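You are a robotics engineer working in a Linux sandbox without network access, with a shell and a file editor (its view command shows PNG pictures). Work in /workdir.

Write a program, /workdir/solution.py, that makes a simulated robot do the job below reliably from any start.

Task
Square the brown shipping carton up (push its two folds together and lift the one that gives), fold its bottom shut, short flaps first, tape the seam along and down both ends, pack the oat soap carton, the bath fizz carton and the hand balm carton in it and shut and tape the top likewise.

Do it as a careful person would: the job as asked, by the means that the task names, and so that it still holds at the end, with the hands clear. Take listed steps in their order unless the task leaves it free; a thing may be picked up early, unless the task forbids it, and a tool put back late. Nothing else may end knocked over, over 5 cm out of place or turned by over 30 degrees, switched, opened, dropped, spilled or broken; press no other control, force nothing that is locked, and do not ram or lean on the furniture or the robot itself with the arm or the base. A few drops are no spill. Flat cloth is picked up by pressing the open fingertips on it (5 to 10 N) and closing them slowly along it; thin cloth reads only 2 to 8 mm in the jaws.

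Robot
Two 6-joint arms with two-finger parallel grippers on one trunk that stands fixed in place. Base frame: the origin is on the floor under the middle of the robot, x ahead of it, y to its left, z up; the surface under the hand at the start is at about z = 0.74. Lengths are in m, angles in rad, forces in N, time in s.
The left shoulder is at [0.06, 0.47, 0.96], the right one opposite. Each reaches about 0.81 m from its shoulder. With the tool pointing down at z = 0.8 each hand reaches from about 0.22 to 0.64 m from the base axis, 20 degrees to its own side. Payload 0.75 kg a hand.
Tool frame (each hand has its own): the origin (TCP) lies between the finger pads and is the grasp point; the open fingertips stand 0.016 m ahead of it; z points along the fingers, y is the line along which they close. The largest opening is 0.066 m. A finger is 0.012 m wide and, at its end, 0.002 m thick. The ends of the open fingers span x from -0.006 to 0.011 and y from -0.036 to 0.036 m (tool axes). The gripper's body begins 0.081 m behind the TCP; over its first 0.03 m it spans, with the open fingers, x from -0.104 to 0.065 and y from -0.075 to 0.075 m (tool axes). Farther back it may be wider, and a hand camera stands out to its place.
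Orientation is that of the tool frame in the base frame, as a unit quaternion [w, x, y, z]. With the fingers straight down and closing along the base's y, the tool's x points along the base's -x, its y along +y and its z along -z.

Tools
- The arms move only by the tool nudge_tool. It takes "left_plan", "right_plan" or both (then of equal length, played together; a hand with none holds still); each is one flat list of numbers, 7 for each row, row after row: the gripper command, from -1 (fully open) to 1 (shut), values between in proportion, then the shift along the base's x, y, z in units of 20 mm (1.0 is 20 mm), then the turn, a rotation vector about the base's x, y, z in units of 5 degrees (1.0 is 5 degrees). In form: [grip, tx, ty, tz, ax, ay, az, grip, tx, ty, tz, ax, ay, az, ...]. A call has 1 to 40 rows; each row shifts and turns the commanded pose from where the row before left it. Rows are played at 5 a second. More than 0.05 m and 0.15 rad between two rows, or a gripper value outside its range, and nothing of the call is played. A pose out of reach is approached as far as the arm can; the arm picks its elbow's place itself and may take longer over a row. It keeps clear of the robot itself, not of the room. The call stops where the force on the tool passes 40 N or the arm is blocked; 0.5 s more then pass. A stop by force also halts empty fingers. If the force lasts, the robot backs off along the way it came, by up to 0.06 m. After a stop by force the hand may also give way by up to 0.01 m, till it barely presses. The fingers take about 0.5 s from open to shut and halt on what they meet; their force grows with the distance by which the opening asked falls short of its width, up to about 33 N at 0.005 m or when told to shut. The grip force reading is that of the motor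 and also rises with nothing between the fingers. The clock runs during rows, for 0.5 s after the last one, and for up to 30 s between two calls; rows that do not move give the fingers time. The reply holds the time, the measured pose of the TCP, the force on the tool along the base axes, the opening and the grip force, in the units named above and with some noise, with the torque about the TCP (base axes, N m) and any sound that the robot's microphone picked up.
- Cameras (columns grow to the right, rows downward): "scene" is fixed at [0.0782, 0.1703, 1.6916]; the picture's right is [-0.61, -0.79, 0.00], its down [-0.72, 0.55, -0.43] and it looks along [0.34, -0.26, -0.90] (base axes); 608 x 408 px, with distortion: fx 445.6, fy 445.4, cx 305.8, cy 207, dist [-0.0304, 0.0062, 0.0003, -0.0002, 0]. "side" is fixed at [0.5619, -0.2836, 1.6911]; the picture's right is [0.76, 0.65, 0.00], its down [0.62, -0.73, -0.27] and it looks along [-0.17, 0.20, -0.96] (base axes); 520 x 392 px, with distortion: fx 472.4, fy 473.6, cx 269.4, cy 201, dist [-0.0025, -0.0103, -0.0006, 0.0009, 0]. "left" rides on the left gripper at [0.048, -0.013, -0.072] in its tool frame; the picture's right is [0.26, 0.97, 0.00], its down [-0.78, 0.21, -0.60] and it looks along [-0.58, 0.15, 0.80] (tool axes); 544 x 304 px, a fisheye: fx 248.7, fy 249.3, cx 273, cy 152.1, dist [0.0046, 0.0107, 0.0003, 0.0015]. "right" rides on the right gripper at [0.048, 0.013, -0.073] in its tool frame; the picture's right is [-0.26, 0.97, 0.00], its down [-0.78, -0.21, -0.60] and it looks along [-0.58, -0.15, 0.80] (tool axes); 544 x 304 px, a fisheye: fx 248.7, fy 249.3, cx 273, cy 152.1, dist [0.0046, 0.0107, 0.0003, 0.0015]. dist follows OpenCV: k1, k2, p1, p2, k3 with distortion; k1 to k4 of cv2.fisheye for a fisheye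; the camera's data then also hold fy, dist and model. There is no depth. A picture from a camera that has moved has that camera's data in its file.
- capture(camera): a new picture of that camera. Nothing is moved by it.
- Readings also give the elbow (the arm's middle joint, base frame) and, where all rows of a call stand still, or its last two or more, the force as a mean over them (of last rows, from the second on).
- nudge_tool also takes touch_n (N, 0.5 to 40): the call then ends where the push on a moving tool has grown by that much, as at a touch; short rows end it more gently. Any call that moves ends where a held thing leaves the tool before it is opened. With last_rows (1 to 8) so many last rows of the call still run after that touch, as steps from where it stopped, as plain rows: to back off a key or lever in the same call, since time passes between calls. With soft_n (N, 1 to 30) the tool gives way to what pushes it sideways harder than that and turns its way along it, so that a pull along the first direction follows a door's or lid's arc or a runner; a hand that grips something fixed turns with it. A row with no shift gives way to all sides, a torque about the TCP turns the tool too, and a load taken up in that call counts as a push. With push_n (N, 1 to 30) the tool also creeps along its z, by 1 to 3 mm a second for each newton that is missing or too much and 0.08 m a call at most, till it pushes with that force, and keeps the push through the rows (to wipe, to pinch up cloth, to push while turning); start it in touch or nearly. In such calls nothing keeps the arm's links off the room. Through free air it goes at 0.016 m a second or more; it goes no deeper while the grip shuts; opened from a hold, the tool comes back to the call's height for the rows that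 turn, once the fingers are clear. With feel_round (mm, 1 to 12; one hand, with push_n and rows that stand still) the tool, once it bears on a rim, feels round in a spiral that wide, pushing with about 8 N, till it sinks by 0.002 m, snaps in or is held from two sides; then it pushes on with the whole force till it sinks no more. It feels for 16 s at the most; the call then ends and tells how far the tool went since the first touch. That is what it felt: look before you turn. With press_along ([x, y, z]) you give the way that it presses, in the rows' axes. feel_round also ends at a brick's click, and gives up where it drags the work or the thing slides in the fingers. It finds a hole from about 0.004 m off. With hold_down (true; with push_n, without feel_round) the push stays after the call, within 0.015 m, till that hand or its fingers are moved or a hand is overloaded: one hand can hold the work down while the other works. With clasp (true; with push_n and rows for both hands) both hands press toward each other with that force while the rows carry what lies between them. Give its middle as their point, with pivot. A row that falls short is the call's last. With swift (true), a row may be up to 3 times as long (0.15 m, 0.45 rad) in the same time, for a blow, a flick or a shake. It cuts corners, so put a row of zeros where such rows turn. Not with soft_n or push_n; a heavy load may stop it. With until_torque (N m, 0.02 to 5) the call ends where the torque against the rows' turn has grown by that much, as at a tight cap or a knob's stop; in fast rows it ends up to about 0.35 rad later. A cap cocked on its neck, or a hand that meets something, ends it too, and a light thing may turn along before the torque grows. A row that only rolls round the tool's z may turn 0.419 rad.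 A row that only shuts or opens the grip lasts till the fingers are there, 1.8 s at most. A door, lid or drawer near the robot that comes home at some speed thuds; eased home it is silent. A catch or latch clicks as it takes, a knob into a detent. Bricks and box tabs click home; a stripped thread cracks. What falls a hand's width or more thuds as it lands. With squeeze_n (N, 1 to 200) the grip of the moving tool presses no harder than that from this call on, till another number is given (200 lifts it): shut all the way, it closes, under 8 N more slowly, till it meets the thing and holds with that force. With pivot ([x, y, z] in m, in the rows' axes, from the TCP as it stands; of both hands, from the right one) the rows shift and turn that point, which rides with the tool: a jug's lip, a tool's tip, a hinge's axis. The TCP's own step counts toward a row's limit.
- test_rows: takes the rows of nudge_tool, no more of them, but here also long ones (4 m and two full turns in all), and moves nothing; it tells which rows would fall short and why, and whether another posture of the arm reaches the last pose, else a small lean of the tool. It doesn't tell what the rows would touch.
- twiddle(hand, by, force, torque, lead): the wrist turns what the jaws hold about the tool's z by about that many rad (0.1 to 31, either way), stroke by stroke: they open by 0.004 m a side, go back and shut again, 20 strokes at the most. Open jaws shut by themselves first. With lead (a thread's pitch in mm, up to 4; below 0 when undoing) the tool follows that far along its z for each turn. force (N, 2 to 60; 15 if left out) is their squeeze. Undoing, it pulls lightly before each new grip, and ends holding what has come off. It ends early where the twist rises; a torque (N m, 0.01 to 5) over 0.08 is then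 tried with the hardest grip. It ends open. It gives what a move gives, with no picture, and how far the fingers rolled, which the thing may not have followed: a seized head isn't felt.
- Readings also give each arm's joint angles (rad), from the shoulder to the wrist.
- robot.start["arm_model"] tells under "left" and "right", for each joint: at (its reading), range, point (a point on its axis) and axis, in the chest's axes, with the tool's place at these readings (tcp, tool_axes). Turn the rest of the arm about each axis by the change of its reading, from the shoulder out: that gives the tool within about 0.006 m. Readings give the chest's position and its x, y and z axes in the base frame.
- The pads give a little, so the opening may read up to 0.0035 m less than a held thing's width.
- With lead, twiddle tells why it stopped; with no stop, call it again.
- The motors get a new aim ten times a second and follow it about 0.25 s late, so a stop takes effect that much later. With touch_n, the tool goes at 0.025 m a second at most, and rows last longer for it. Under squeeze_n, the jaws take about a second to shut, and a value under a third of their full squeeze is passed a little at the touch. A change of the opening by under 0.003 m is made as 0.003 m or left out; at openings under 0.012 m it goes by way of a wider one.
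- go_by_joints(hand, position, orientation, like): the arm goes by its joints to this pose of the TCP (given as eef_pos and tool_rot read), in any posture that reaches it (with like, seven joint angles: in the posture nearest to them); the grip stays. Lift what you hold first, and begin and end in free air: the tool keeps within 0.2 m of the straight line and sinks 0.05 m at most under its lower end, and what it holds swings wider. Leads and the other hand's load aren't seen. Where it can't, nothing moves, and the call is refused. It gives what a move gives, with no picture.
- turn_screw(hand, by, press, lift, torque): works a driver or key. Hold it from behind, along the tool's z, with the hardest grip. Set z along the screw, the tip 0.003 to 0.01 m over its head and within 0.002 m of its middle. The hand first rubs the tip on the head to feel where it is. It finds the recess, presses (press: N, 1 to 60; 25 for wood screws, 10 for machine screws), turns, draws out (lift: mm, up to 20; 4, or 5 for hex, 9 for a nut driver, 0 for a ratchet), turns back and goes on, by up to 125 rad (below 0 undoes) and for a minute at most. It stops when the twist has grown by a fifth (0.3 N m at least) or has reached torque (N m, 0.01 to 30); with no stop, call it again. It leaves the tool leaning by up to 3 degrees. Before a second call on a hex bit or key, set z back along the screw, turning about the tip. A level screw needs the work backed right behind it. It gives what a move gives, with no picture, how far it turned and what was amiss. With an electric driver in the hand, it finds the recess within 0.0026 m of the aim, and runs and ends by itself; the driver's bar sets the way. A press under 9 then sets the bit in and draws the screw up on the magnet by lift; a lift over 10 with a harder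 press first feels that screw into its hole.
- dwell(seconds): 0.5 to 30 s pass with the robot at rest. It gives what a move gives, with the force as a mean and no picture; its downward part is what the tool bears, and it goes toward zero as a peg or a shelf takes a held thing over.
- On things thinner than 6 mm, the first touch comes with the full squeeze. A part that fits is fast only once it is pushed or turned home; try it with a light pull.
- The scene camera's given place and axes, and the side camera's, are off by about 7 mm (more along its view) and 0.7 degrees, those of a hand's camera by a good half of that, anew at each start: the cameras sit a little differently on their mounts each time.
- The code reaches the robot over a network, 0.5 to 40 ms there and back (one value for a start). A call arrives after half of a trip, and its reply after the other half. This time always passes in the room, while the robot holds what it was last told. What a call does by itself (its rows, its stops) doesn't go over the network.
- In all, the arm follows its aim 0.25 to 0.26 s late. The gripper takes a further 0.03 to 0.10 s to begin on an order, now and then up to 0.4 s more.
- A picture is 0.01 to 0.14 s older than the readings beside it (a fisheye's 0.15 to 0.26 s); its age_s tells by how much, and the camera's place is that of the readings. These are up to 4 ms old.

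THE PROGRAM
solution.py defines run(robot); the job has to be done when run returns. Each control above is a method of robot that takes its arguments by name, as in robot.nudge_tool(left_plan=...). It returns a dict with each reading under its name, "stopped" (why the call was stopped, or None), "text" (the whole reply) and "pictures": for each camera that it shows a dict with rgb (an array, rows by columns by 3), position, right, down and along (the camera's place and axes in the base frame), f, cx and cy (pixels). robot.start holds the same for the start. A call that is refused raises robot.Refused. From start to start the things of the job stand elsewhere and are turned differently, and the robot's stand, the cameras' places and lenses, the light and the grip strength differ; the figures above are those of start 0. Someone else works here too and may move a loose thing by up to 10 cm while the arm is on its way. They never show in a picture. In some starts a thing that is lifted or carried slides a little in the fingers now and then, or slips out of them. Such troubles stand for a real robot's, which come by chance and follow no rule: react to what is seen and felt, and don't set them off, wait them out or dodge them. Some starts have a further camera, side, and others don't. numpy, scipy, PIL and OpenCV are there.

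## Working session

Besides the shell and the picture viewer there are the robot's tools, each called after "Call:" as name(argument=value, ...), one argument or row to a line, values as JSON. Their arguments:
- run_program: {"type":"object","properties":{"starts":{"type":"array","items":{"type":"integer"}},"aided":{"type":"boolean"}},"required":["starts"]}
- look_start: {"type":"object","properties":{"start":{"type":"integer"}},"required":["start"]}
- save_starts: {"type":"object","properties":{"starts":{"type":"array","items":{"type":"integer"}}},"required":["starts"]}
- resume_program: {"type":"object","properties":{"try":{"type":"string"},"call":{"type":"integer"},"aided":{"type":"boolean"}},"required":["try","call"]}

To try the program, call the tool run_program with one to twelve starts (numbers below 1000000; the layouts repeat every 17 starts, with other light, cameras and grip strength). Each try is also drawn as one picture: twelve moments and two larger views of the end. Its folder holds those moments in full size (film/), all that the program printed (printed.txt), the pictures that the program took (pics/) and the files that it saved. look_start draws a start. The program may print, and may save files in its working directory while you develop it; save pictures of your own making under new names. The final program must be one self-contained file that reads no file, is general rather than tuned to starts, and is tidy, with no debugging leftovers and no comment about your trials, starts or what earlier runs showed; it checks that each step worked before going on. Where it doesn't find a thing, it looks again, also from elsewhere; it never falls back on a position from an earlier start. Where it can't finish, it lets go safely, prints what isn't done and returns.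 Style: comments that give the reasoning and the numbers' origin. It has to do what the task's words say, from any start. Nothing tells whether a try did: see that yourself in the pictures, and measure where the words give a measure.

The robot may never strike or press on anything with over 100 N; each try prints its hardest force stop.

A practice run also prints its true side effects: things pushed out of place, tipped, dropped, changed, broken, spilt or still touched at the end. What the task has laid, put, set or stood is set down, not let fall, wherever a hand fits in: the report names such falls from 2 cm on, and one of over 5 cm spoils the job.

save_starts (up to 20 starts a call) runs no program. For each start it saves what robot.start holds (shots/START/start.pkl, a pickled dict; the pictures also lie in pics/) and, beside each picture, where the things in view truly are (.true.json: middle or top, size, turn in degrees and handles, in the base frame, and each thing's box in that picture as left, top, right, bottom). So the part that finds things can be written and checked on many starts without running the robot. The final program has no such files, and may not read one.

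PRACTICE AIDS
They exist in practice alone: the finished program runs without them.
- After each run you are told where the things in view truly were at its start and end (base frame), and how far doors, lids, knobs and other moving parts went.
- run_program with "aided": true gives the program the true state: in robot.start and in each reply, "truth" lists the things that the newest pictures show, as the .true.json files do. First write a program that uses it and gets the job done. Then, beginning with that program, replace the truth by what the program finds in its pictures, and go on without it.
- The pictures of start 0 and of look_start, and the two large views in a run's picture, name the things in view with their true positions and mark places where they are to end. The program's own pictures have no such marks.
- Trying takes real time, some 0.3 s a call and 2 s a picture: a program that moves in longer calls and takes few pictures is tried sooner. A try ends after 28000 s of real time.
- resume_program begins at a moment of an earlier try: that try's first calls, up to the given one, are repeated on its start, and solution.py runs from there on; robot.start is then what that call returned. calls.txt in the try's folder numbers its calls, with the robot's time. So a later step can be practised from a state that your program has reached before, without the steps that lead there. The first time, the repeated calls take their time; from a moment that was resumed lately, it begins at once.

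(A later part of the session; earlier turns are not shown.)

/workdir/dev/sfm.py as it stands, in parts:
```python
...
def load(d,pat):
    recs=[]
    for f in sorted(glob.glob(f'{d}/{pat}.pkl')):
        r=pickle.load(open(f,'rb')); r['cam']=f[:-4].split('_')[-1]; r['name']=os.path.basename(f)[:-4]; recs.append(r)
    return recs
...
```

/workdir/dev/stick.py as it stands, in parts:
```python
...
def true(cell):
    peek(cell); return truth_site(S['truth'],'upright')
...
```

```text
truly, at the start (base frame, m): brown shipping carton middle [0.362, -0.246, 0.742], turned -79.0 degrees; oat soap carton middle [0.33, 0.123, 0.764], turned -120.0 degrees; brown shipping carton inside top [0.318, -0.255, 0.818], turned -79.0 degrees; bath fizz carton middle [0.393, 0.069, 0.768], turned -120.0 degrees; hand balm carton middle [0.465, 0.032, 0.765], turned -120.0 degrees; brown shipping carton back wall middle [0.391, -0.393, 0.751], turned to 178.0 degrees (shut 90.0, open 0.0); brown shipping carton left wall middle [0.355, -0.211, 0.748], turned to 2.0 degrees (shut 90.0, open 0.0); green work board middle [0.394, 0.074, 0.744], turned -120.0 degrees; brown shipping carton back top flap middle [0.478, -0.376, 0.751], turned to 0.0 degrees (shut 90.0, open 0.0); brown shipping carton back bottom flap middle [0.304, -0.41, 0.751], turned to 0.0 degrees (shut 90.0, open 0.0); brown shipping carton front top flap middle [0.449, -0.229, 0.742], turned to 0.0 degrees (shut 90.0, open 0.0); brown shipping carton right wall middle [0.398, -0.428, 0.744], turned to 2.0 degrees (shut 90.0, open 0.0); brown shipping carton front bottom flap middle [0.275, -0.263, 0.742], turned to 0.0 degrees (shut 90.0, open 0.0); brown shipping carton left top flap middle [0.438, -0.195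, 0.748], turned to 0.0 degrees (shut 90.0, open 0.0); brown shipping carton left bottom flap middle [0.272, -0.228, 0.748], turned to 0.0 degrees (shut 90.0, open 0.0); brown shipping carton right top flap middle [0.481, -0.411, 0.744], turned to -0.0 degrees (shut 90.0, open 0.0)
truly, at the end (base frame, m): brown shipping carton middle [0.438, -0.087, 0.792], turned -36.0 degrees; oat soap carton middle [0.387, -0.115, 0.762], turned 54.0 degrees; brown shipping carton inside top [0.393, -0.149, 0.748], turned -36.0 degrees; bath fizz carton middle [0.424, -0.154, 0.766], turned 55.0 degrees; hand balm carton middle [0.387, -0.147, 0.799], turned -125.0 degrees; brown shipping carton back top flap middle [0.372, -0.181, 0.843], turned to 90.3 degrees (shut 90.0, open 0.0); brown shipping carton back wall middle [0.35, -0.212, 0.792], turned to 91.0 degrees (shut 90.0, open 0.0); brown shipping carton right top flap middle [0.453, -0.193, 0.839], turned to 90.4 degrees (shut 90.0, open 0.0); brown shipping carton right wall middle [0.484, -0.216, 0.792], turned to 89.0 degrees (shut 90.0, open 0.0); brown shipping carton left top flap middle [0.335, -0.106, 0.839], turned to 90.6 degrees (shut 90.0, open 0.0); brown shipping carton front top flap middle [0.416, -0.118, 0.843], turned to 90.3 degrees (shut 90.0, open 0.0); brown shipping carton back bottom flap middle [0.372, -0.181, 0.742], turned to 90.0 degrees (shut 90.0, open 0.0); red tape gun middle [0.519, -0.651, 0.769], turned 1.0 degrees; brown shipping carton right bottom flap middle [0.453, -0.193, 0.745], turned to 89.7 degrees (shut 90.0, open 0.0); carton leaflet middle [0.665, -0.308, 0.873], turned -90.0 degrees; brown shipping carton left wall middle [0.303, -0.084, 0.792], turned to 89.0 degrees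 (shut 90.0, open 0.0)
truly, parts that move: brown shipping carton back wall turns from 90 (shut) to 0 (open) degrees: 178 at the start, 45 to 178 on the way, 91 at the end; brown shipping carton left wall turns from 90 (shut) to 0 (open) degrees: 2 at the start, 2 to 135 on the way, 89 at the end; brown shipping carton back top flap turns from 90 (shut) to 0 (open) degrees: 0 at the start, -1.9 to 90.4 on the way, 90.3 at the end; brown shipping carton back bottom flap turns from 90 (shut) to 0 (open) degrees: 0 at the start, 0 to 90.5 on the way, 90 at the end; brown shipping carton front top flap turns from 90 (shut) to 0 (open) degrees: 0 at the start, -0.2 to 90.4 on the way, 90.3 at the end; brown shipping carton right wall turns from 90 (shut) to 0 (open) degrees: 2 at the start, 2 to 135 on the way, 89 at the end; brown shipping carton front bottom flap turns from 90 (shut) to 0 (open) degrees: 0 at the start, 0 to 90.6 on the way, 90 at the end; brown shipping carton left top flap turns from 90 (shut) to 0 (open) degrees: 0 at the start, -0.5 to 156.7 on the way, 90.6 at the end
Trouble while packing the hand balm carton: the hand balm carton was not where it had been seen
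Trouble while closing its top: the robot refused a move: it found no way there; nothing moved
The carton is packed and taped shut.

start 211: the program ran to its end; ended at 1238 s after 814 calls; force stops 0; side effects: none; picture: runs/121_start211/film.png
truly, at the start (base frame, m): brown shipping carton middle [0.453, -0.164, 0.742], turned -102.0 degrees; oat soap carton middle [0.479, 0.094, 0.764], turned 75.0 degrees; brown shipping carton inside top [0.409, -0.155, 0.818], turned -102.0 degrees; bath fizz carton middle [0.404, 0.13, 0.768], turned 75.0 degrees; hand balm carton middle [0.325, 0.146, 0.765], turned 75.0 degrees; brown shipping carton back wall middle [0.422, -0.31, 0.751], turned to 178.0 degrees (shut 90.0, open 0.0); brown shipping carton back bottom flap middle [0.335, -0.292, 0.751], turned to 0.0 degrees (shut 90.0, open 0.0); brown shipping carton right bottom flap middle [0.331, -0.327, 0.744], turned to -0.0 degrees (shut 90.0, open 0.0); brown shipping carton back top flap middle [0.508, -0.329, 0.751], turned to 0.0 degrees (shut 90.0, open 0.0); brown shipping carton front bottom flap middle [0.366, -0.145, 0.742], turned to 0.0 degrees (shut 90.0, open 0.0); brown shipping carton left wall middle [0.46, -0.13, 0.748], turned to 2.0 degrees (shut 90.0, open 0.0); brown shipping carton left bottom flap middle [0.377, -0.112, 0.748], turned to 0.0 degrees (shut 90.0, open 0.0); brown shipping carton front top flap middle [0.54, -0.183, 0.742], turned to 0.0 degrees (shut 90.0, open 0.0); brown shipping carton left top flap middle [0.543, -0.147, 0.748], turned to 0.0 degrees (shut 90.0, open 0.0); carton leaflet middle [0.69, -0.206, 0.873], turned -92.0 degrees; green work board middle [0.404, 0.125, 0.744], turned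 75.0 degrees
truly, at the end (base frame, m): brown shipping carton middle [0.433, -0.078, 0.792], turned -35.0 degrees; oat soap carton middle [0.381, -0.103, 0.762], turned 55.0 degrees; brown shipping carton inside top [0.389, -0.14, 0.748], turned -35.0 degrees; bath fizz carton middle [0.422, -0.142, 0.766], turned 55.0 degrees; hand balm carton middle [0.387, -0.136, 0.799], turned -124.0 degrees; brown shipping carton back top flap middle [0.37, -0.174, 0.843], turned to 90.4 degrees (shut 90.0, open 0.0); brown shipping carton back wall middle [0.348, -0.206, 0.792], turned to 91.6 degrees (shut 90.0, open 0.0); red tape gun middle [0.47, -0.607, 0.769], turned 11.0 degrees; brown shipping carton left top flap middle [0.331, -0.099, 0.838], turned to 91.6 degrees (shut 90.0, open 0.0); brown shipping carton front top flap middle [0.411, -0.109, 0.843], turned to 90.4 degrees (shut 90.0, open 0.0); brown shipping carton back bottom flap middle [0.37, -0.174, 0.742], turned to 90.0 degrees (shut 90.0, open 0.0)
truly, parts that move: brown shipping carton back wall turns from 90 (shut) to 0 (open) degrees: 178 at the start, 45 to 178 on the way, 91.6 at the end; brown shipping carton back bottom flap turns from 90 (shut) to 0 (open) degrees: 0 at the start, 0 to 90.4 on the way, 90 at the end; brown shipping carton right bottom flap turns from 90 (shut) to 0 (open) degrees: -0 at the start, -0 to 160.2 on the way, 89.7 at the end; brown shipping carton back top flap turns from 90 (shut) to 0 (open) degrees: 0 at the start, -1.2 to 90.5 on the way, 90.4 at the end; brown shipping carton front bottom flap turns from 90 (shut) to 0 (open) degrees: 0 at the start, 0 to 90.4 on the way, 90 at the end; brown shipping carton left wall turns from 90 (shut) to 0 (open)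 degrees: 2 at the start, 2 to 135 on the way, 88.4 at the end; brown shipping carton left bottom flap turns from 90 (shut) to 0 (open) degrees: 0 at the start, 0 to 157.8 on the way, 89.7 at the end; brown shipping carton front top flap turns from 90 (shut) to 0 (open) degrees: 0 at the start, -0.2 to 90.4 on the way, 90.4 at the end
The carton is packed and taped shut.

start 212: the program ran to its end; ended at 1333 s after 884 calls; force stops 0; side effects: none; picture: runs/121_start212/film.png
truly, at the start (base frame, m): brown shipping carton middle [0.401, -0.083, 0.742], turned -76.0 degrees; oat soap carton middle [0.41, 0.243, 0.764], turned -52.0 degrees; brown shipping carton inside top [0.358, -0.094, 0.818], turned -76.0 degrees; bath fizz carton middle [0.484, 0.281, 0.768], turned -52.0 degrees; hand balm carton middle [0.545, 0.334, 0.765], turned -52.0 degrees; brown shipping carton left bottom flap middle [0.31, -0.069, 0.748], turned to 0.0 degrees (shut 90.0, open 0.0); brown shipping carton front bottom flap middle [0.315, -0.104, 0.742], turned to 0.0 degrees (shut 90.0, open 0.0); green work board middle [0.48, 0.284, 0.744], turned -52.0 degrees; brown shipping carton left wall middle [0.392, -0.049, 0.748], turned to 2.0 degrees (shut 90.0, open 0.0); brown shipping carton back bottom flap middle [0.351, -0.25, 0.751], turned to 0.0 degrees (shut 90.0, open 0.0); brown shipping carton back wall middle [0.437, -0.228, 0.751], turned to 178.0 degrees (shut 90.0, open 0.0); brown shipping carton left top flap middle [0.475, -0.028, 0.748], turned to 0.0 degrees (shut 90.0, open 0.0); brown shipping carton front top flap middle [0.487, -0.062, 0.742], turned to 0.0 degrees (shut 90.0, open 0.0); brown shipping carton right bottom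 flap middle [0.363, -0.283, 0.744], turned to -0.0 degrees (shut 90.0, open 0.0); brown shipping carton right wall middle [0.446, -0.263, 0.744], turned to 2.0 degrees (shut 90.0, open 0.0); brown shipping carton back top flap middle [0.523, -0.207, 0.751], turned to 0.0 degrees (shut 90.0, open 0.0)
truly, at the end (base frame, m): brown shipping carton middle [0.431, -0.086, 0.792], turned -35.0 degrees; oat soap carton middle [0.38, -0.114, 0.762], turned 56.0 degrees; brown shipping carton inside top [0.386, -0.149, 0.748], turned -35.0 degrees; bath fizz carton middle [0.419, -0.155, 0.766], turned 55.0 degrees; hand balm carton middle [0.387, -0.143, 0.799], turned 56.0 degrees; brown shipping carton back top flap middle [0.368, -0.183, 0.843], turned to 90.3 degrees (shut 90.0, open 0.0); red tape gun middle [0.477, -0.494, 0.769], turned 24.0 degrees; brown shipping carton back wall middle [0.346, -0.214, 0.792], turned to 92.0 degrees (shut 90.0, open 0.0); brown shipping carton right top flap middle [0.447, -0.194, 0.839], turned to 90.1 degrees (shut 90.0, open 0.0); green work board middle [0.48, 0.284, 0.744], turned -52.0 degrees; brown shipping carton right wall middle [0.479, -0.215, 0.792], turned to 88.0 degrees (shut 90.0, open 0.0); brown shipping carton left top flap middle [0.329, -0.107, 0.839], turned to 90.2 degrees (shut 90.0, open 0.0); brown shipping carton front top flap middle [0.408, -0.117, 0.843], turned to 90.3 degrees (shut 90.0, open 0.0); brown shipping carton back bottom flap middle [0.368, -0.183, 0.742], turned to 90.0 degrees (shut 90.0, open 0.0); brown shipping carton left wall middle [0.297, -0.085, 0.792], turned to 88.0 degrees (shut 90.0, open 0.0)
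truly, parts that move: brown shipping carton left bottom flap turns from 90 (shut) to 0 (open) degrees: 0 at the start, 0 to 157.6 on the way, 89.7 at the end; brown shipping carton front bottom flap turns from 90 (shut) to 0 (open) degrees: 0 at the start, 0 to 90.4 on the way, 90 at the end; brown shipping carton left wall turns from 90 (shut) to 0 (open) degrees: 2 at the start, 2 to 135 on the way, 88 at the end; brown shipping carton back bottom flap turns from 90 (shut) to 0 (open) degrees: 0 at the start, 0 to 90.4 on the way, 90 at the end; brown shipping carton back wall turns from 90 (shut) to 0 (open) degrees: 178 at the start, 45 to 178 on the way, 92 at the end; brown shipping carton left top flap turns from 90 (shut) to 0 (open) degrees: 0 at the start, -0.7 to 158.1 on the way, 90.2 at the end; brown shipping carton front top flap turns from 90 (shut) to 0 (open) degrees: 0 at the start, -0.8 to 90.3 on the way, 90.3 at the end; brown shipping carton right bottom flap turns from 90 (shut) to 0 (open) degrees: -0 at the start, -0 to 154.8 on the way, 89.7 at the end
Trouble while closing its bottom: the tape gun slipped out of the right hand
The carton is packed and taped shut.

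start 213: the program ran to its end; ended at 1294 s after 846 calls; force stops 0; side effects: none; picture: runs/121_start213/film.png
truly, at the start (base frame, m): brown shipping carton middle [0.43, -0.189, 0.742], turned -95.0 degrees; oat soap carton middle [0.419, 0.216, 0.764], turned 149.0 degrees; brown shipping carton inside top [0.386, -0.185, 0.818], turned -95.0 degrees; bath fizz carton middle [0.364, 0.153, 0.768], turned 149.0 degrees; hand balm carton middle [0.327, 0.082, 0.765], turned 149.0 degrees; brown shipping carton back bottom flap middle [0.327, -0.33, 0.751], turned to 0.0 degrees (shut 90.0, open 0.0); brown shipping carton back wall middle [0.416, -0.339, 0.751], turned to 178.0 degrees (shut 90.0, open 0.0); brown shipping carton front bottom flap middle [0.342, -0.181, 0.742], turned to 0.0 degrees (shut 90.0, open 0.0); brown shipping carton left bottom flap middle [0.349, -0.146, 0.748], turned to 0.0 degrees (shut 90.0, open 0.0); brown shipping carton left wall middle [0.433, -0.154, 0.748], turned to 2.0 degrees (shut 90.0, open 0.0); brown shipping carton back top flap middle [0.504, -0.347, 0.751], turned to 0.0 degrees (shut 90.0, open 0.0); brown shipping carton front top flap middle [0.518, -0.198, 0.742], turned to 0.0 degrees (shut 90.0, open 0.0); green work board middle [0.369, 0.152, 0.744], turned 149.0 degrees; brown shipping carton left top flap middle [0.518, -0.162, 0.748], turned to 0.0 degrees (shut 90.0, open 0.0); carton leaflet middle [0.692, -0.198, 0.873], turned -106.0 degrees; red tape gun middle [0.409, -0.575, 0.769], turned 1.0 degrees
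truly, at the end (base frame, m): brown shipping carton middle [0.432, -0.086, 0.792], turned -36.0 degrees; oat soap carton middle [0.383, -0.109, 0.762], turned -127.0 degrees; brown shipping carton inside top [0.387, -0.148, 0.748], turned -36.0 degrees; bath fizz carton middle [0.423, -0.152, 0.766], turned 55.0 degrees; hand balm carton middle [0.385, -0.148, 0.799], turned 56.0 degrees; red tape gun middle [0.421, -0.577, 0.769], turned -1.0 degrees; brown shipping carton back top flap middle [0.368, -0.182, 0.843], turned to 90.3 degrees (shut 90.0, open 0.0); brown shipping carton back wall middle [0.346, -0.213, 0.792], turned to 92.2 degrees (shut 90.0, open 0.0); brown shipping carton right top flap middle [0.448, -0.194, 0.839], turned to 90.7 degrees (shut 90.0, open 0.0); brown shipping carton right wall middle [0.479, -0.215, 0.792], turned to 87.8 degrees (shut 90.0, open 0.0); brown shipping carton left top flap middle [0.33, -0.105, 0.838], turned to 91.9 degrees (shut 90.0, open 0.0); brown shipping carton front top flap middle [0.41, -0.116, 0.843], turned to 90.4 degrees (shut 90.0, open 0.0); brown shipping carton back bottom flap middle [0.368, -0.182, 0.742], turned to 90.0 degrees (shut 90.0, open 0.0); green work board middle [0.369, 0.152, 0.744], turned 149.0 degrees; brown shipping carton left wall middle [0.299, -0.083, 0.792], turned to 87.8 degrees (shut 90.0, open 0.0)
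truly, parts that move: brown shipping carton back bottom flap turns from 90 (shut) to 0 (open) degrees: 0 at the start, 0 to 90.4 on the way, 90 at the end; brown shipping carton back wall turns from 90 (shut) to 0 (open) degrees: 178 at the start, 45 to 178 on the way, 92.2 at the end; brown shipping carton front bottom flap turns from 90 (shut) to 0 (open) degrees: 0 at the start, 0 to 90.5 on the way, 90 at the end; brown shipping carton left bottom flap turns from 90 (shut) to 0 (open) degrees: 0 at the start, 0 to 159.2 on the way, 89.7 at the end; brown shipping carton left wall turns from 90 (shut) to 0 (open) degrees: 2 at the start, 2 to 135 on the way, 87.8 at the end; brown shipping carton back top flap turns from 90 (shut) to 0 (open) degrees: 0 at the start, -2.9 to 90.4 on the way, 90.3 at the end; brown shipping carton front top flap turns from 90 (shut) to 0 (open) degrees: 0 at the start, -0.3 to 90.4 on the way, 90.4 at the end; brown shipping carton left top flap turns from 90 (shut) to 0 (open) degrees: 0 at the start, -0.5 to 158.7 on the way, 91.9 at the end
The carton is packed and taped shut.
```

```bash
cd /workdir && cp solution.py dev/solution_121.py && cat dev/ends.py && python3 dev/ends.py 121 202 203 204 205 206 207 && cp v/m.png v/m1.png && python3 dev/ends.py 121 208 209 210 211 212 213 && cp v/m.png v/m2.png
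```

```text
import sys,glob,os,cv2,numpy as np
def sheet(ims,cols,name):
    H=max(i.shape[0] for i in ims);W=max(i.shape[1] for i in ims)
    ims=[cv2.copyMakeBorder(i,0,H-i.shape[0],0,W-i.shape[1],0) for i in ims]
    while len(ims)%cols: ims.append(np.zeros_like(ims[0]))
    cv2.imwrite(name,np.vstack([np.hstack(ims[i:i+cols]) for i in range(0,len(ims),cols)]))
run=sys.argv[1]; starts=sys.argv[2:]
ims=[]
for s in starts:
    d=glob.glob(f'/workdir/runs/{run}_start{s}')[0]
    ps=sorted(glob.glob(d+'/pics/*.png'),key=lambda p:int(os.path.basename(p).split('_')[0]))
    for cam in 'left','right':
        p=[p for p in ps if p.endswith(cam+'.png')][-1]
        im=cv2.imread(p); im=cv2.resize(im,None,fx=.85,fy=.85,interpolation=cv2.INTER_AREA)
        cv2.putText(im,f'{s} {os.path.basename(p)}',(4,16),0,.55,(0,255,255),1); ims.append(im)
sheet(ims,4,'/workdir/v/m.png')
```

View /workdir/v/m1.png

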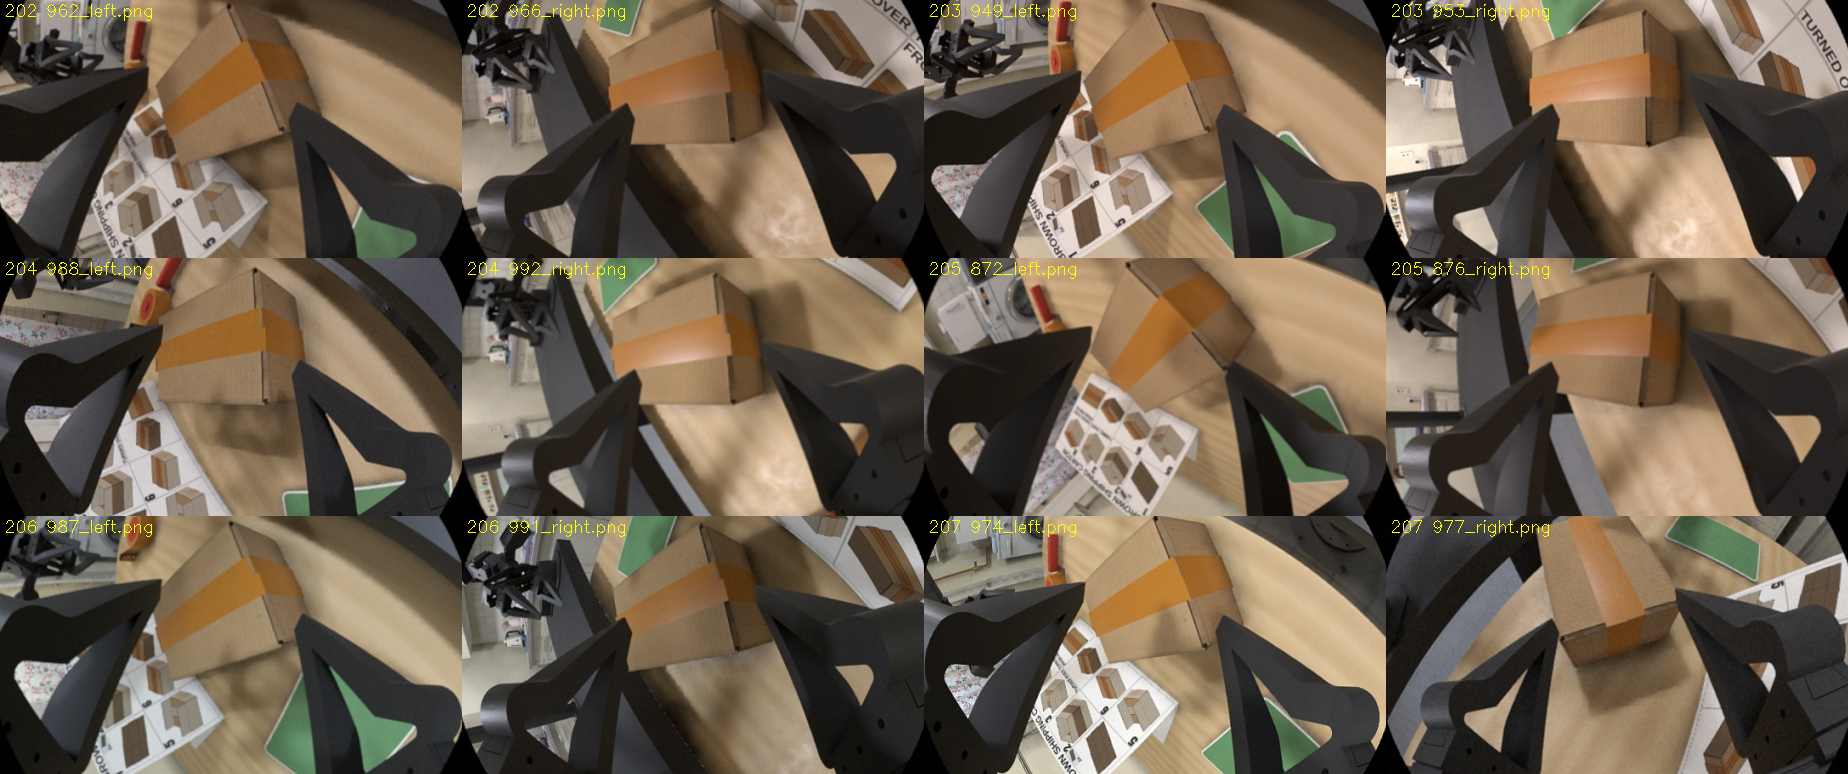

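View /workdir/v/m2.png

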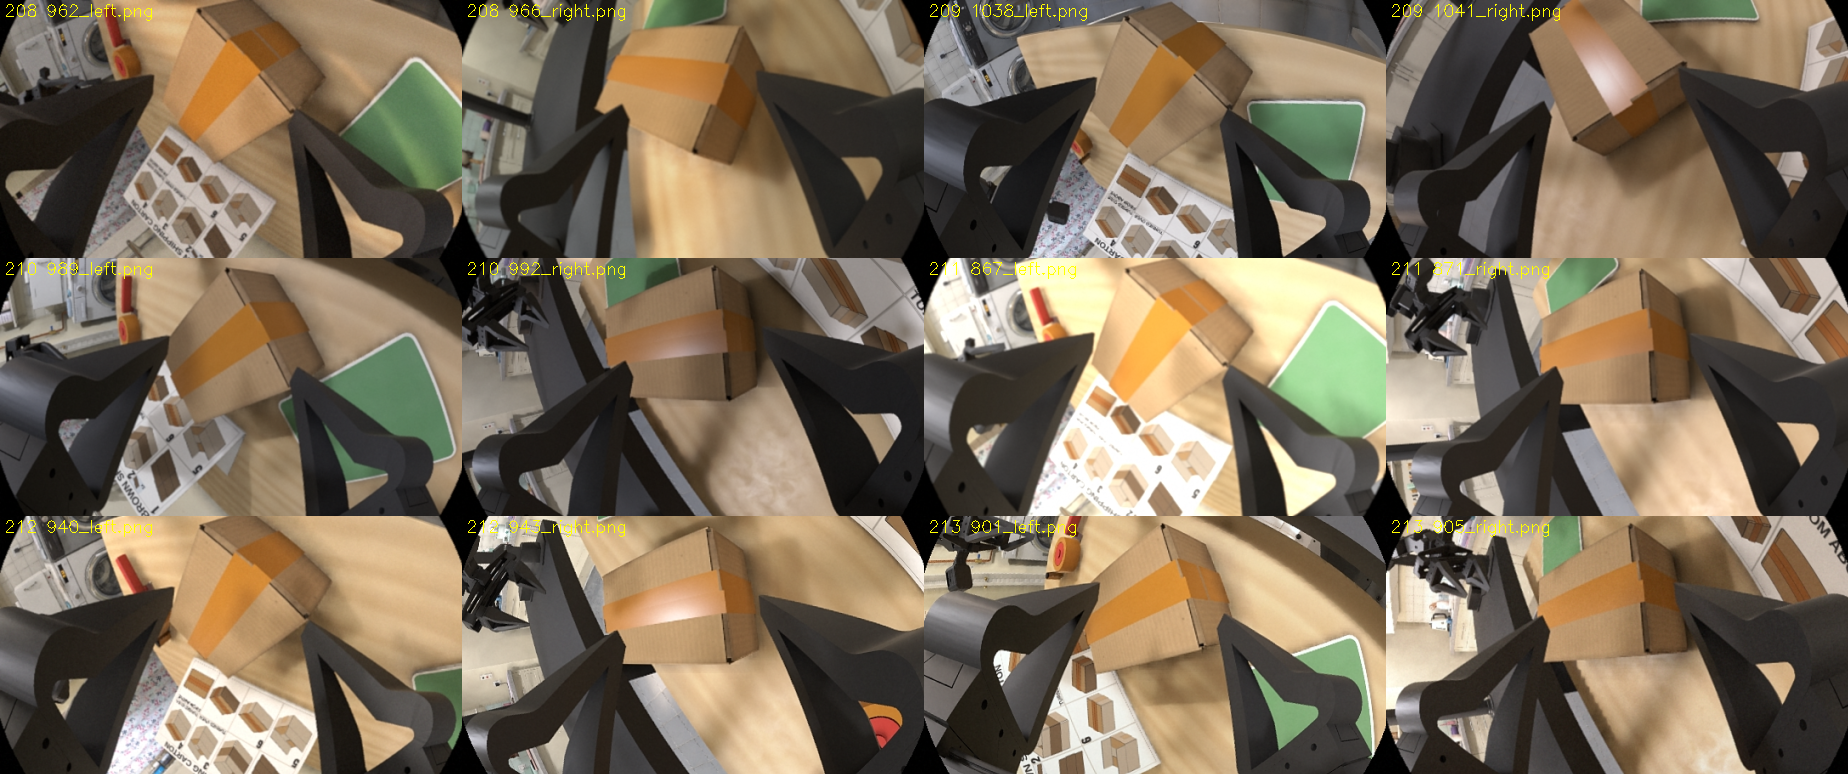

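```bash
cd /workdir && grep -n -i -E "trial|start [0-9]|\bstarts?\b|truth|open\(|imwrite|pickle|debug|TODO|earlier run|/workdir" solution.py; grep -n "^import\|^from" solution.py; grep -n "print(" solution.py; python3 -m pyflakes solution.py 2>&1 | head; sed -n 1,40p solution.py; ls runs/121_start202/pics | wc -l; ls runs/121_start202/pics | grep png | sort -n | awk -F_ '$1>480 && $1<830' | tr '\n' ' '
```

```text
160:# Link lengths and joint ranges are those of robot.start["arm_model"]. The reading's third
413:            arm.take(robot.start)
494:            todo = []
501:                    todo.append(arm)
502:            if not todo:
504:            self.move({arm: arm.aim for arm in todo}, rest=2)
556:        for start, end in zip(route, route[1:]):
558:            stops = np.linspace(start, end, 2 + int(np.max(np.abs(end - start) / vec(45, 45, 45, 100, 70, 120) / DEG)))
591:        start, goal = arm.solve(arm.aim.tip, arm.aim.R, arm.bend), arm.solve(aim.tip, aim.R, bend)
594:        ends = [(q, margins(q) - 0.12) for q in (start, goal)]
608:        if straight and passable(start, goal):
609:            return [start, goal]
610:        trees = [[start]], [[goal]]
805:def line(start, end):
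806:    return np.array([start, end, end, start], float)
838:    start, end = np.moveaxis(edges_of(shape)[which], 1, 0)
839:    return start + (end - start) * part[:, None], unit(end - start)
1489:    start = cell.carton.frame
1490:    stages = [start.inverse() @ between(start, goal, part) for part in np.linspace(0, 1, 5)]
1599:    """The search can get stuck in a poor place; then it starts over."""
1653:def prise_open(cell, stance):
1696:        prise_open(cell, stance)
12:import itertools
13:import re
14:from collections import Counter
15:from contextlib import suppress
16:from dataclasses import dataclass, field, replace
17:from functools import partial
19:import cv2
20:import numpy as np
21:from scipy.ndimage import gaussian_filter, maximum_filter
22:from scipy.spatial import cKDTree
23:from scipy.spatial.transform import Rotation
2089:            print(f"While taping: {trouble}")
2161:    print("The tape does not cover the seam and both ends.")
2610:        print(f"Trouble while {what}: {trouble}")
2628:    print("Not done: " + "; ".join(undone) if undone else "The carton is packed and taped shut.")
python3.13: No module named pyflakes
"""Set up a flat shipping carton, tape its bottom, pack three goods in it, shut and tape its top.

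Two things shape the program. The arms are soft and their readings are off by millimetres and
degrees, so each arm keeps a model of its own sag and friction, and touches are used wherever a
millimetre counts. The cameras give no depth, so the carton, the tape gun and the goods are found
by fitting models of their edges to the pictures.

The job is a list of steps, each of which checks its own result. After any trouble the hands draw
back, the program looks at how things stand, and it goes on with the first step that is still due.
"""

import itertools
import re
from collections import Counter
from contextlib import suppress
from dataclasses import dataclass, field, replace
from functools import partial

import cv2
import numpy as np
from scipy.ndimage import gaussian_filter, maximum_filter
from scipy.spatial import cKDTree
from scipy.spatial.transform import Rotation

# ======================================================================================
# Geometry. Lengths are in metres, angles in radians, forces in newtons.
# ======================================================================================

DEG = np.pi / 180
X, Y, Z = np.eye(3)
TABLE = 0.74  # the calibration is shifted so that the table top lies exactly here


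class Trouble(Exception):
    """A step did not work; the text says what was seen or felt."""


class Refusal(Trouble):
    """The robot did not take an order, and nothing has moved."""

290
487_left.png 489_right.png 502_left.png 506_right.png 510_left.png 513_left.png 530_left.png 533_left.png 541_right.png 546_right.png 552_left.png 555_right.png 558_left.png 562_right.png 565_left.png 568_left.png 571_left.png 578_right.png 582_right.png 596_left.png 607_left.png 611_right.png 614_right.png 617_left.png 622_left.png 626_left.png 630_left.png 648_left.png 651_left.png 661_right.png 666_right.png 677_left.png 685_left.png 689_right.png 693_right.png 696_left.png 699_left.png 704_left.png 708_left.png 726_left.png 729_left.png 738_right.png 742_right.png 754_left.png 763_left.png 767_right.png 770_right.png 782_left.png 784_right.png 796_left.png 800_right.png 808_left.png 810_right.png 826_left.png 829_right.png 
```

View /workdir/runs/121_start202/film.png

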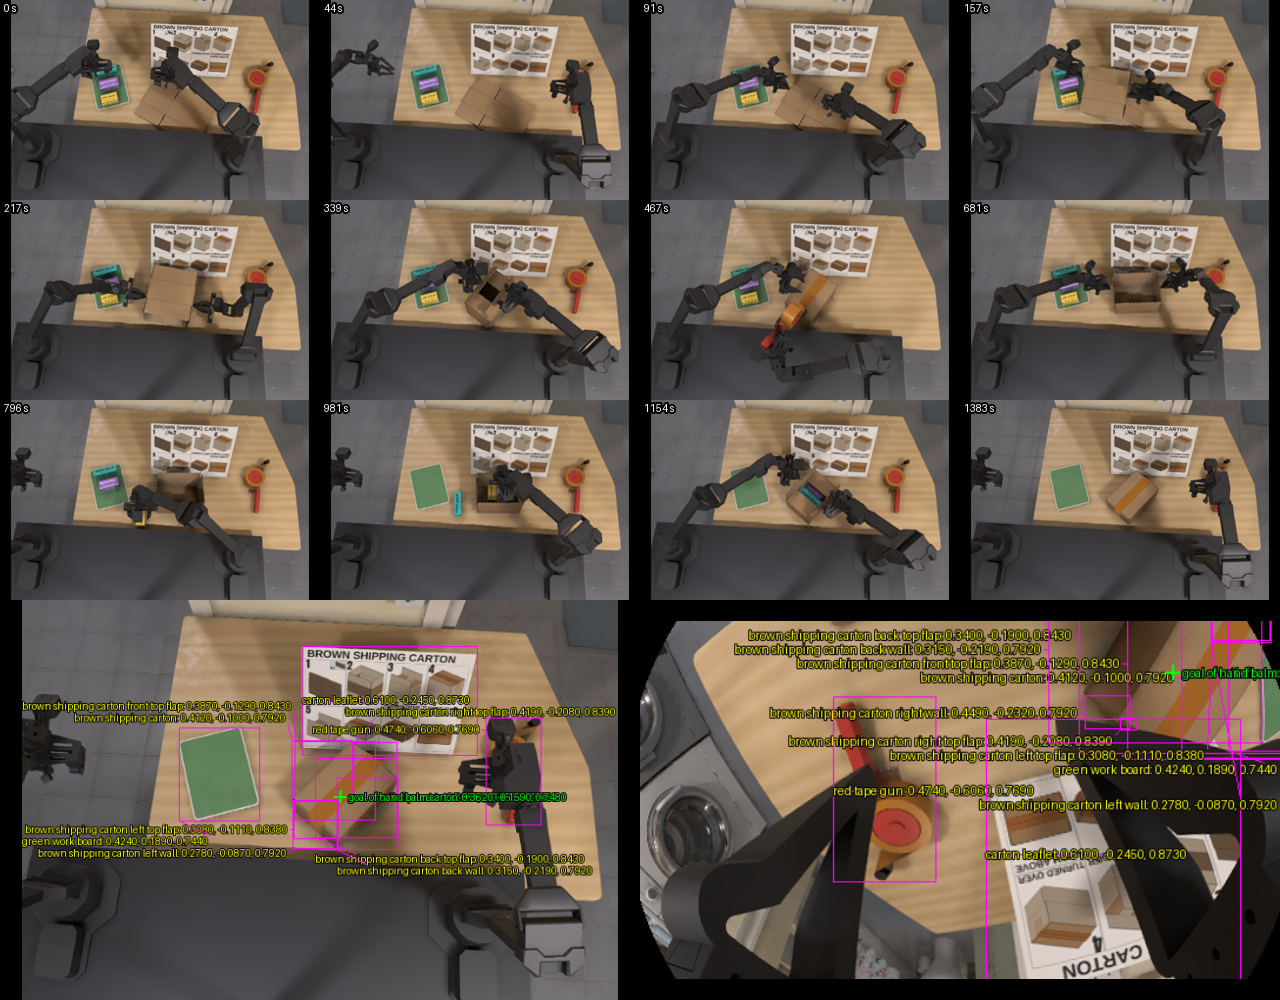

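```bash
cd /workdir && python3 - <<'EOF'
import cv2,numpy as np,glob,json
a=[cv2.imread(f'runs/121_start202/pics/{n}.png') for n in ('782_left','784_right')]
fs=sorted(glob.glob('runs/121_start212/film/*.png')); print([f.split('/')[-1] for f in fs])
b=[cv2.resize(cv2.imread(f),(544,365)) for f in (fs[0],fs[11])]
cv2.imwrite('v/m3.png',np.vstack([np.hstack(a),np.hstack(b)]))
for f in glob.glob('shots/*/pics/*.true.json'):
    s=int(f.split('/')[1])
    if s%17==212%17:
        d=json.load(open(f))
        for t in (d if isinstance(d,list) else d.get('things',[])):
            if 'gun' in t.get('name',''): print(f,t.get('centre'),t.get('yaw'))
EOF
cmp solution.py runs/121_start213/solution.py && echo "solution.py is the file that ran"
```

```text
['00_0s.png', '01_44s.png', '02_87s.png', '03_147s.png', '04_205s.png', '05_320s.png', '06_444s.png', '07_644s.png', '08_755s.png', '09_929s.png', '10_1087s.png', '11_1333s.png']
solution.py is the file that ran
```

View /workdir/v/m3.png

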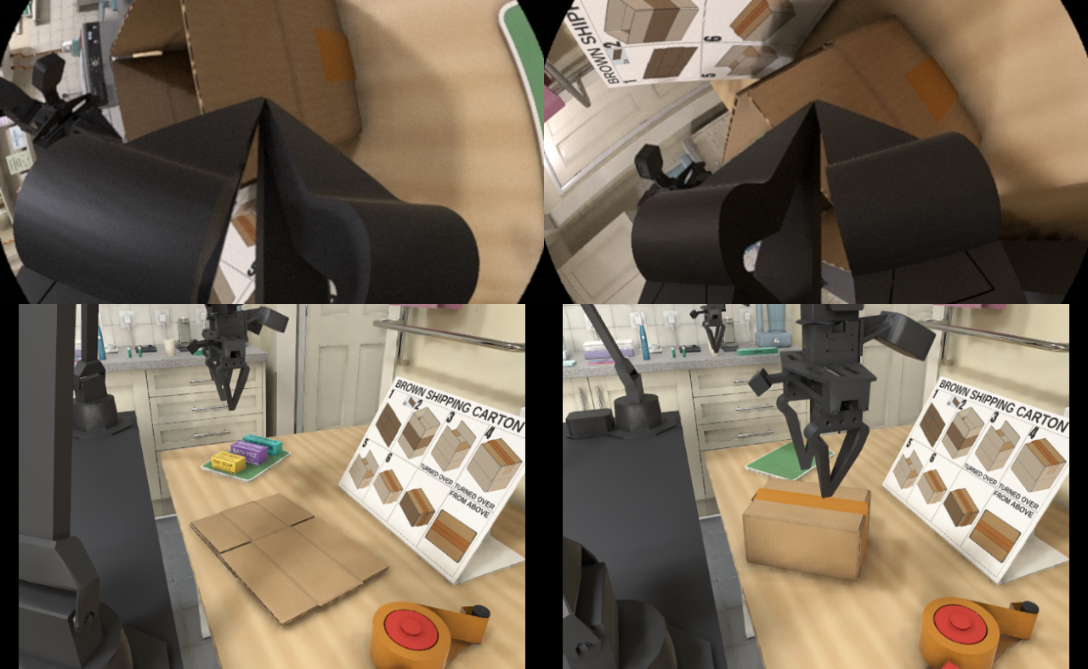

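```bash
cd /workdir && python3 - <<'EOF'
import cv2,numpy as np
a=[cv2.imread(f'runs/121_start202/pics/{n}.png') for n in ('763_left','767_right','770_right','796_left')]
cv2.imwrite('v/m3.png',np.vstack([np.hstack(a[:2]),np.hstack(a[2:])]))
EOF
```

```text
(no output)
```

View /workdir/v/m3.png

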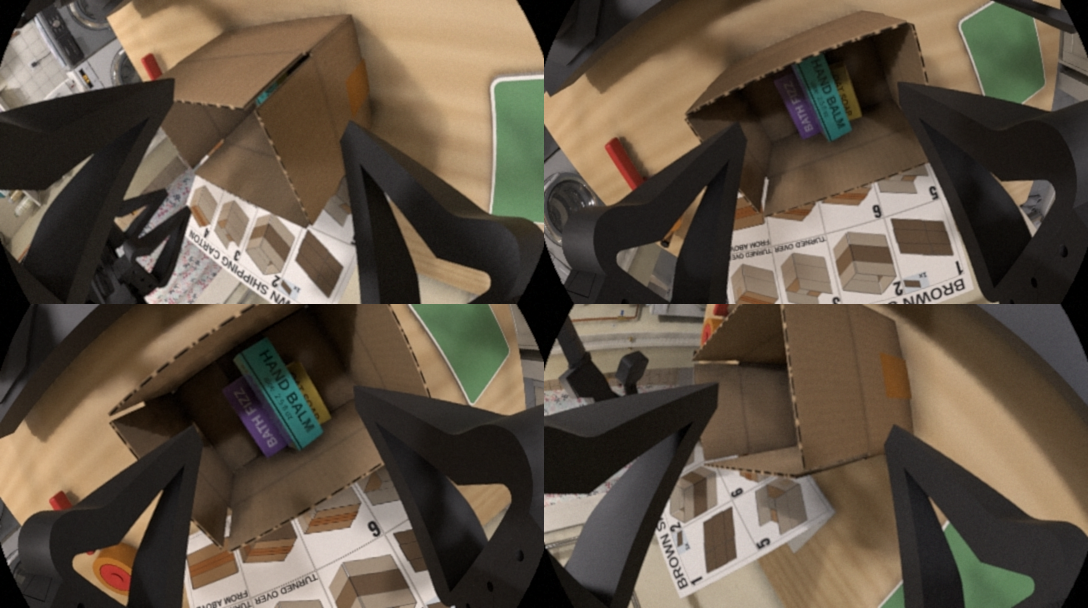

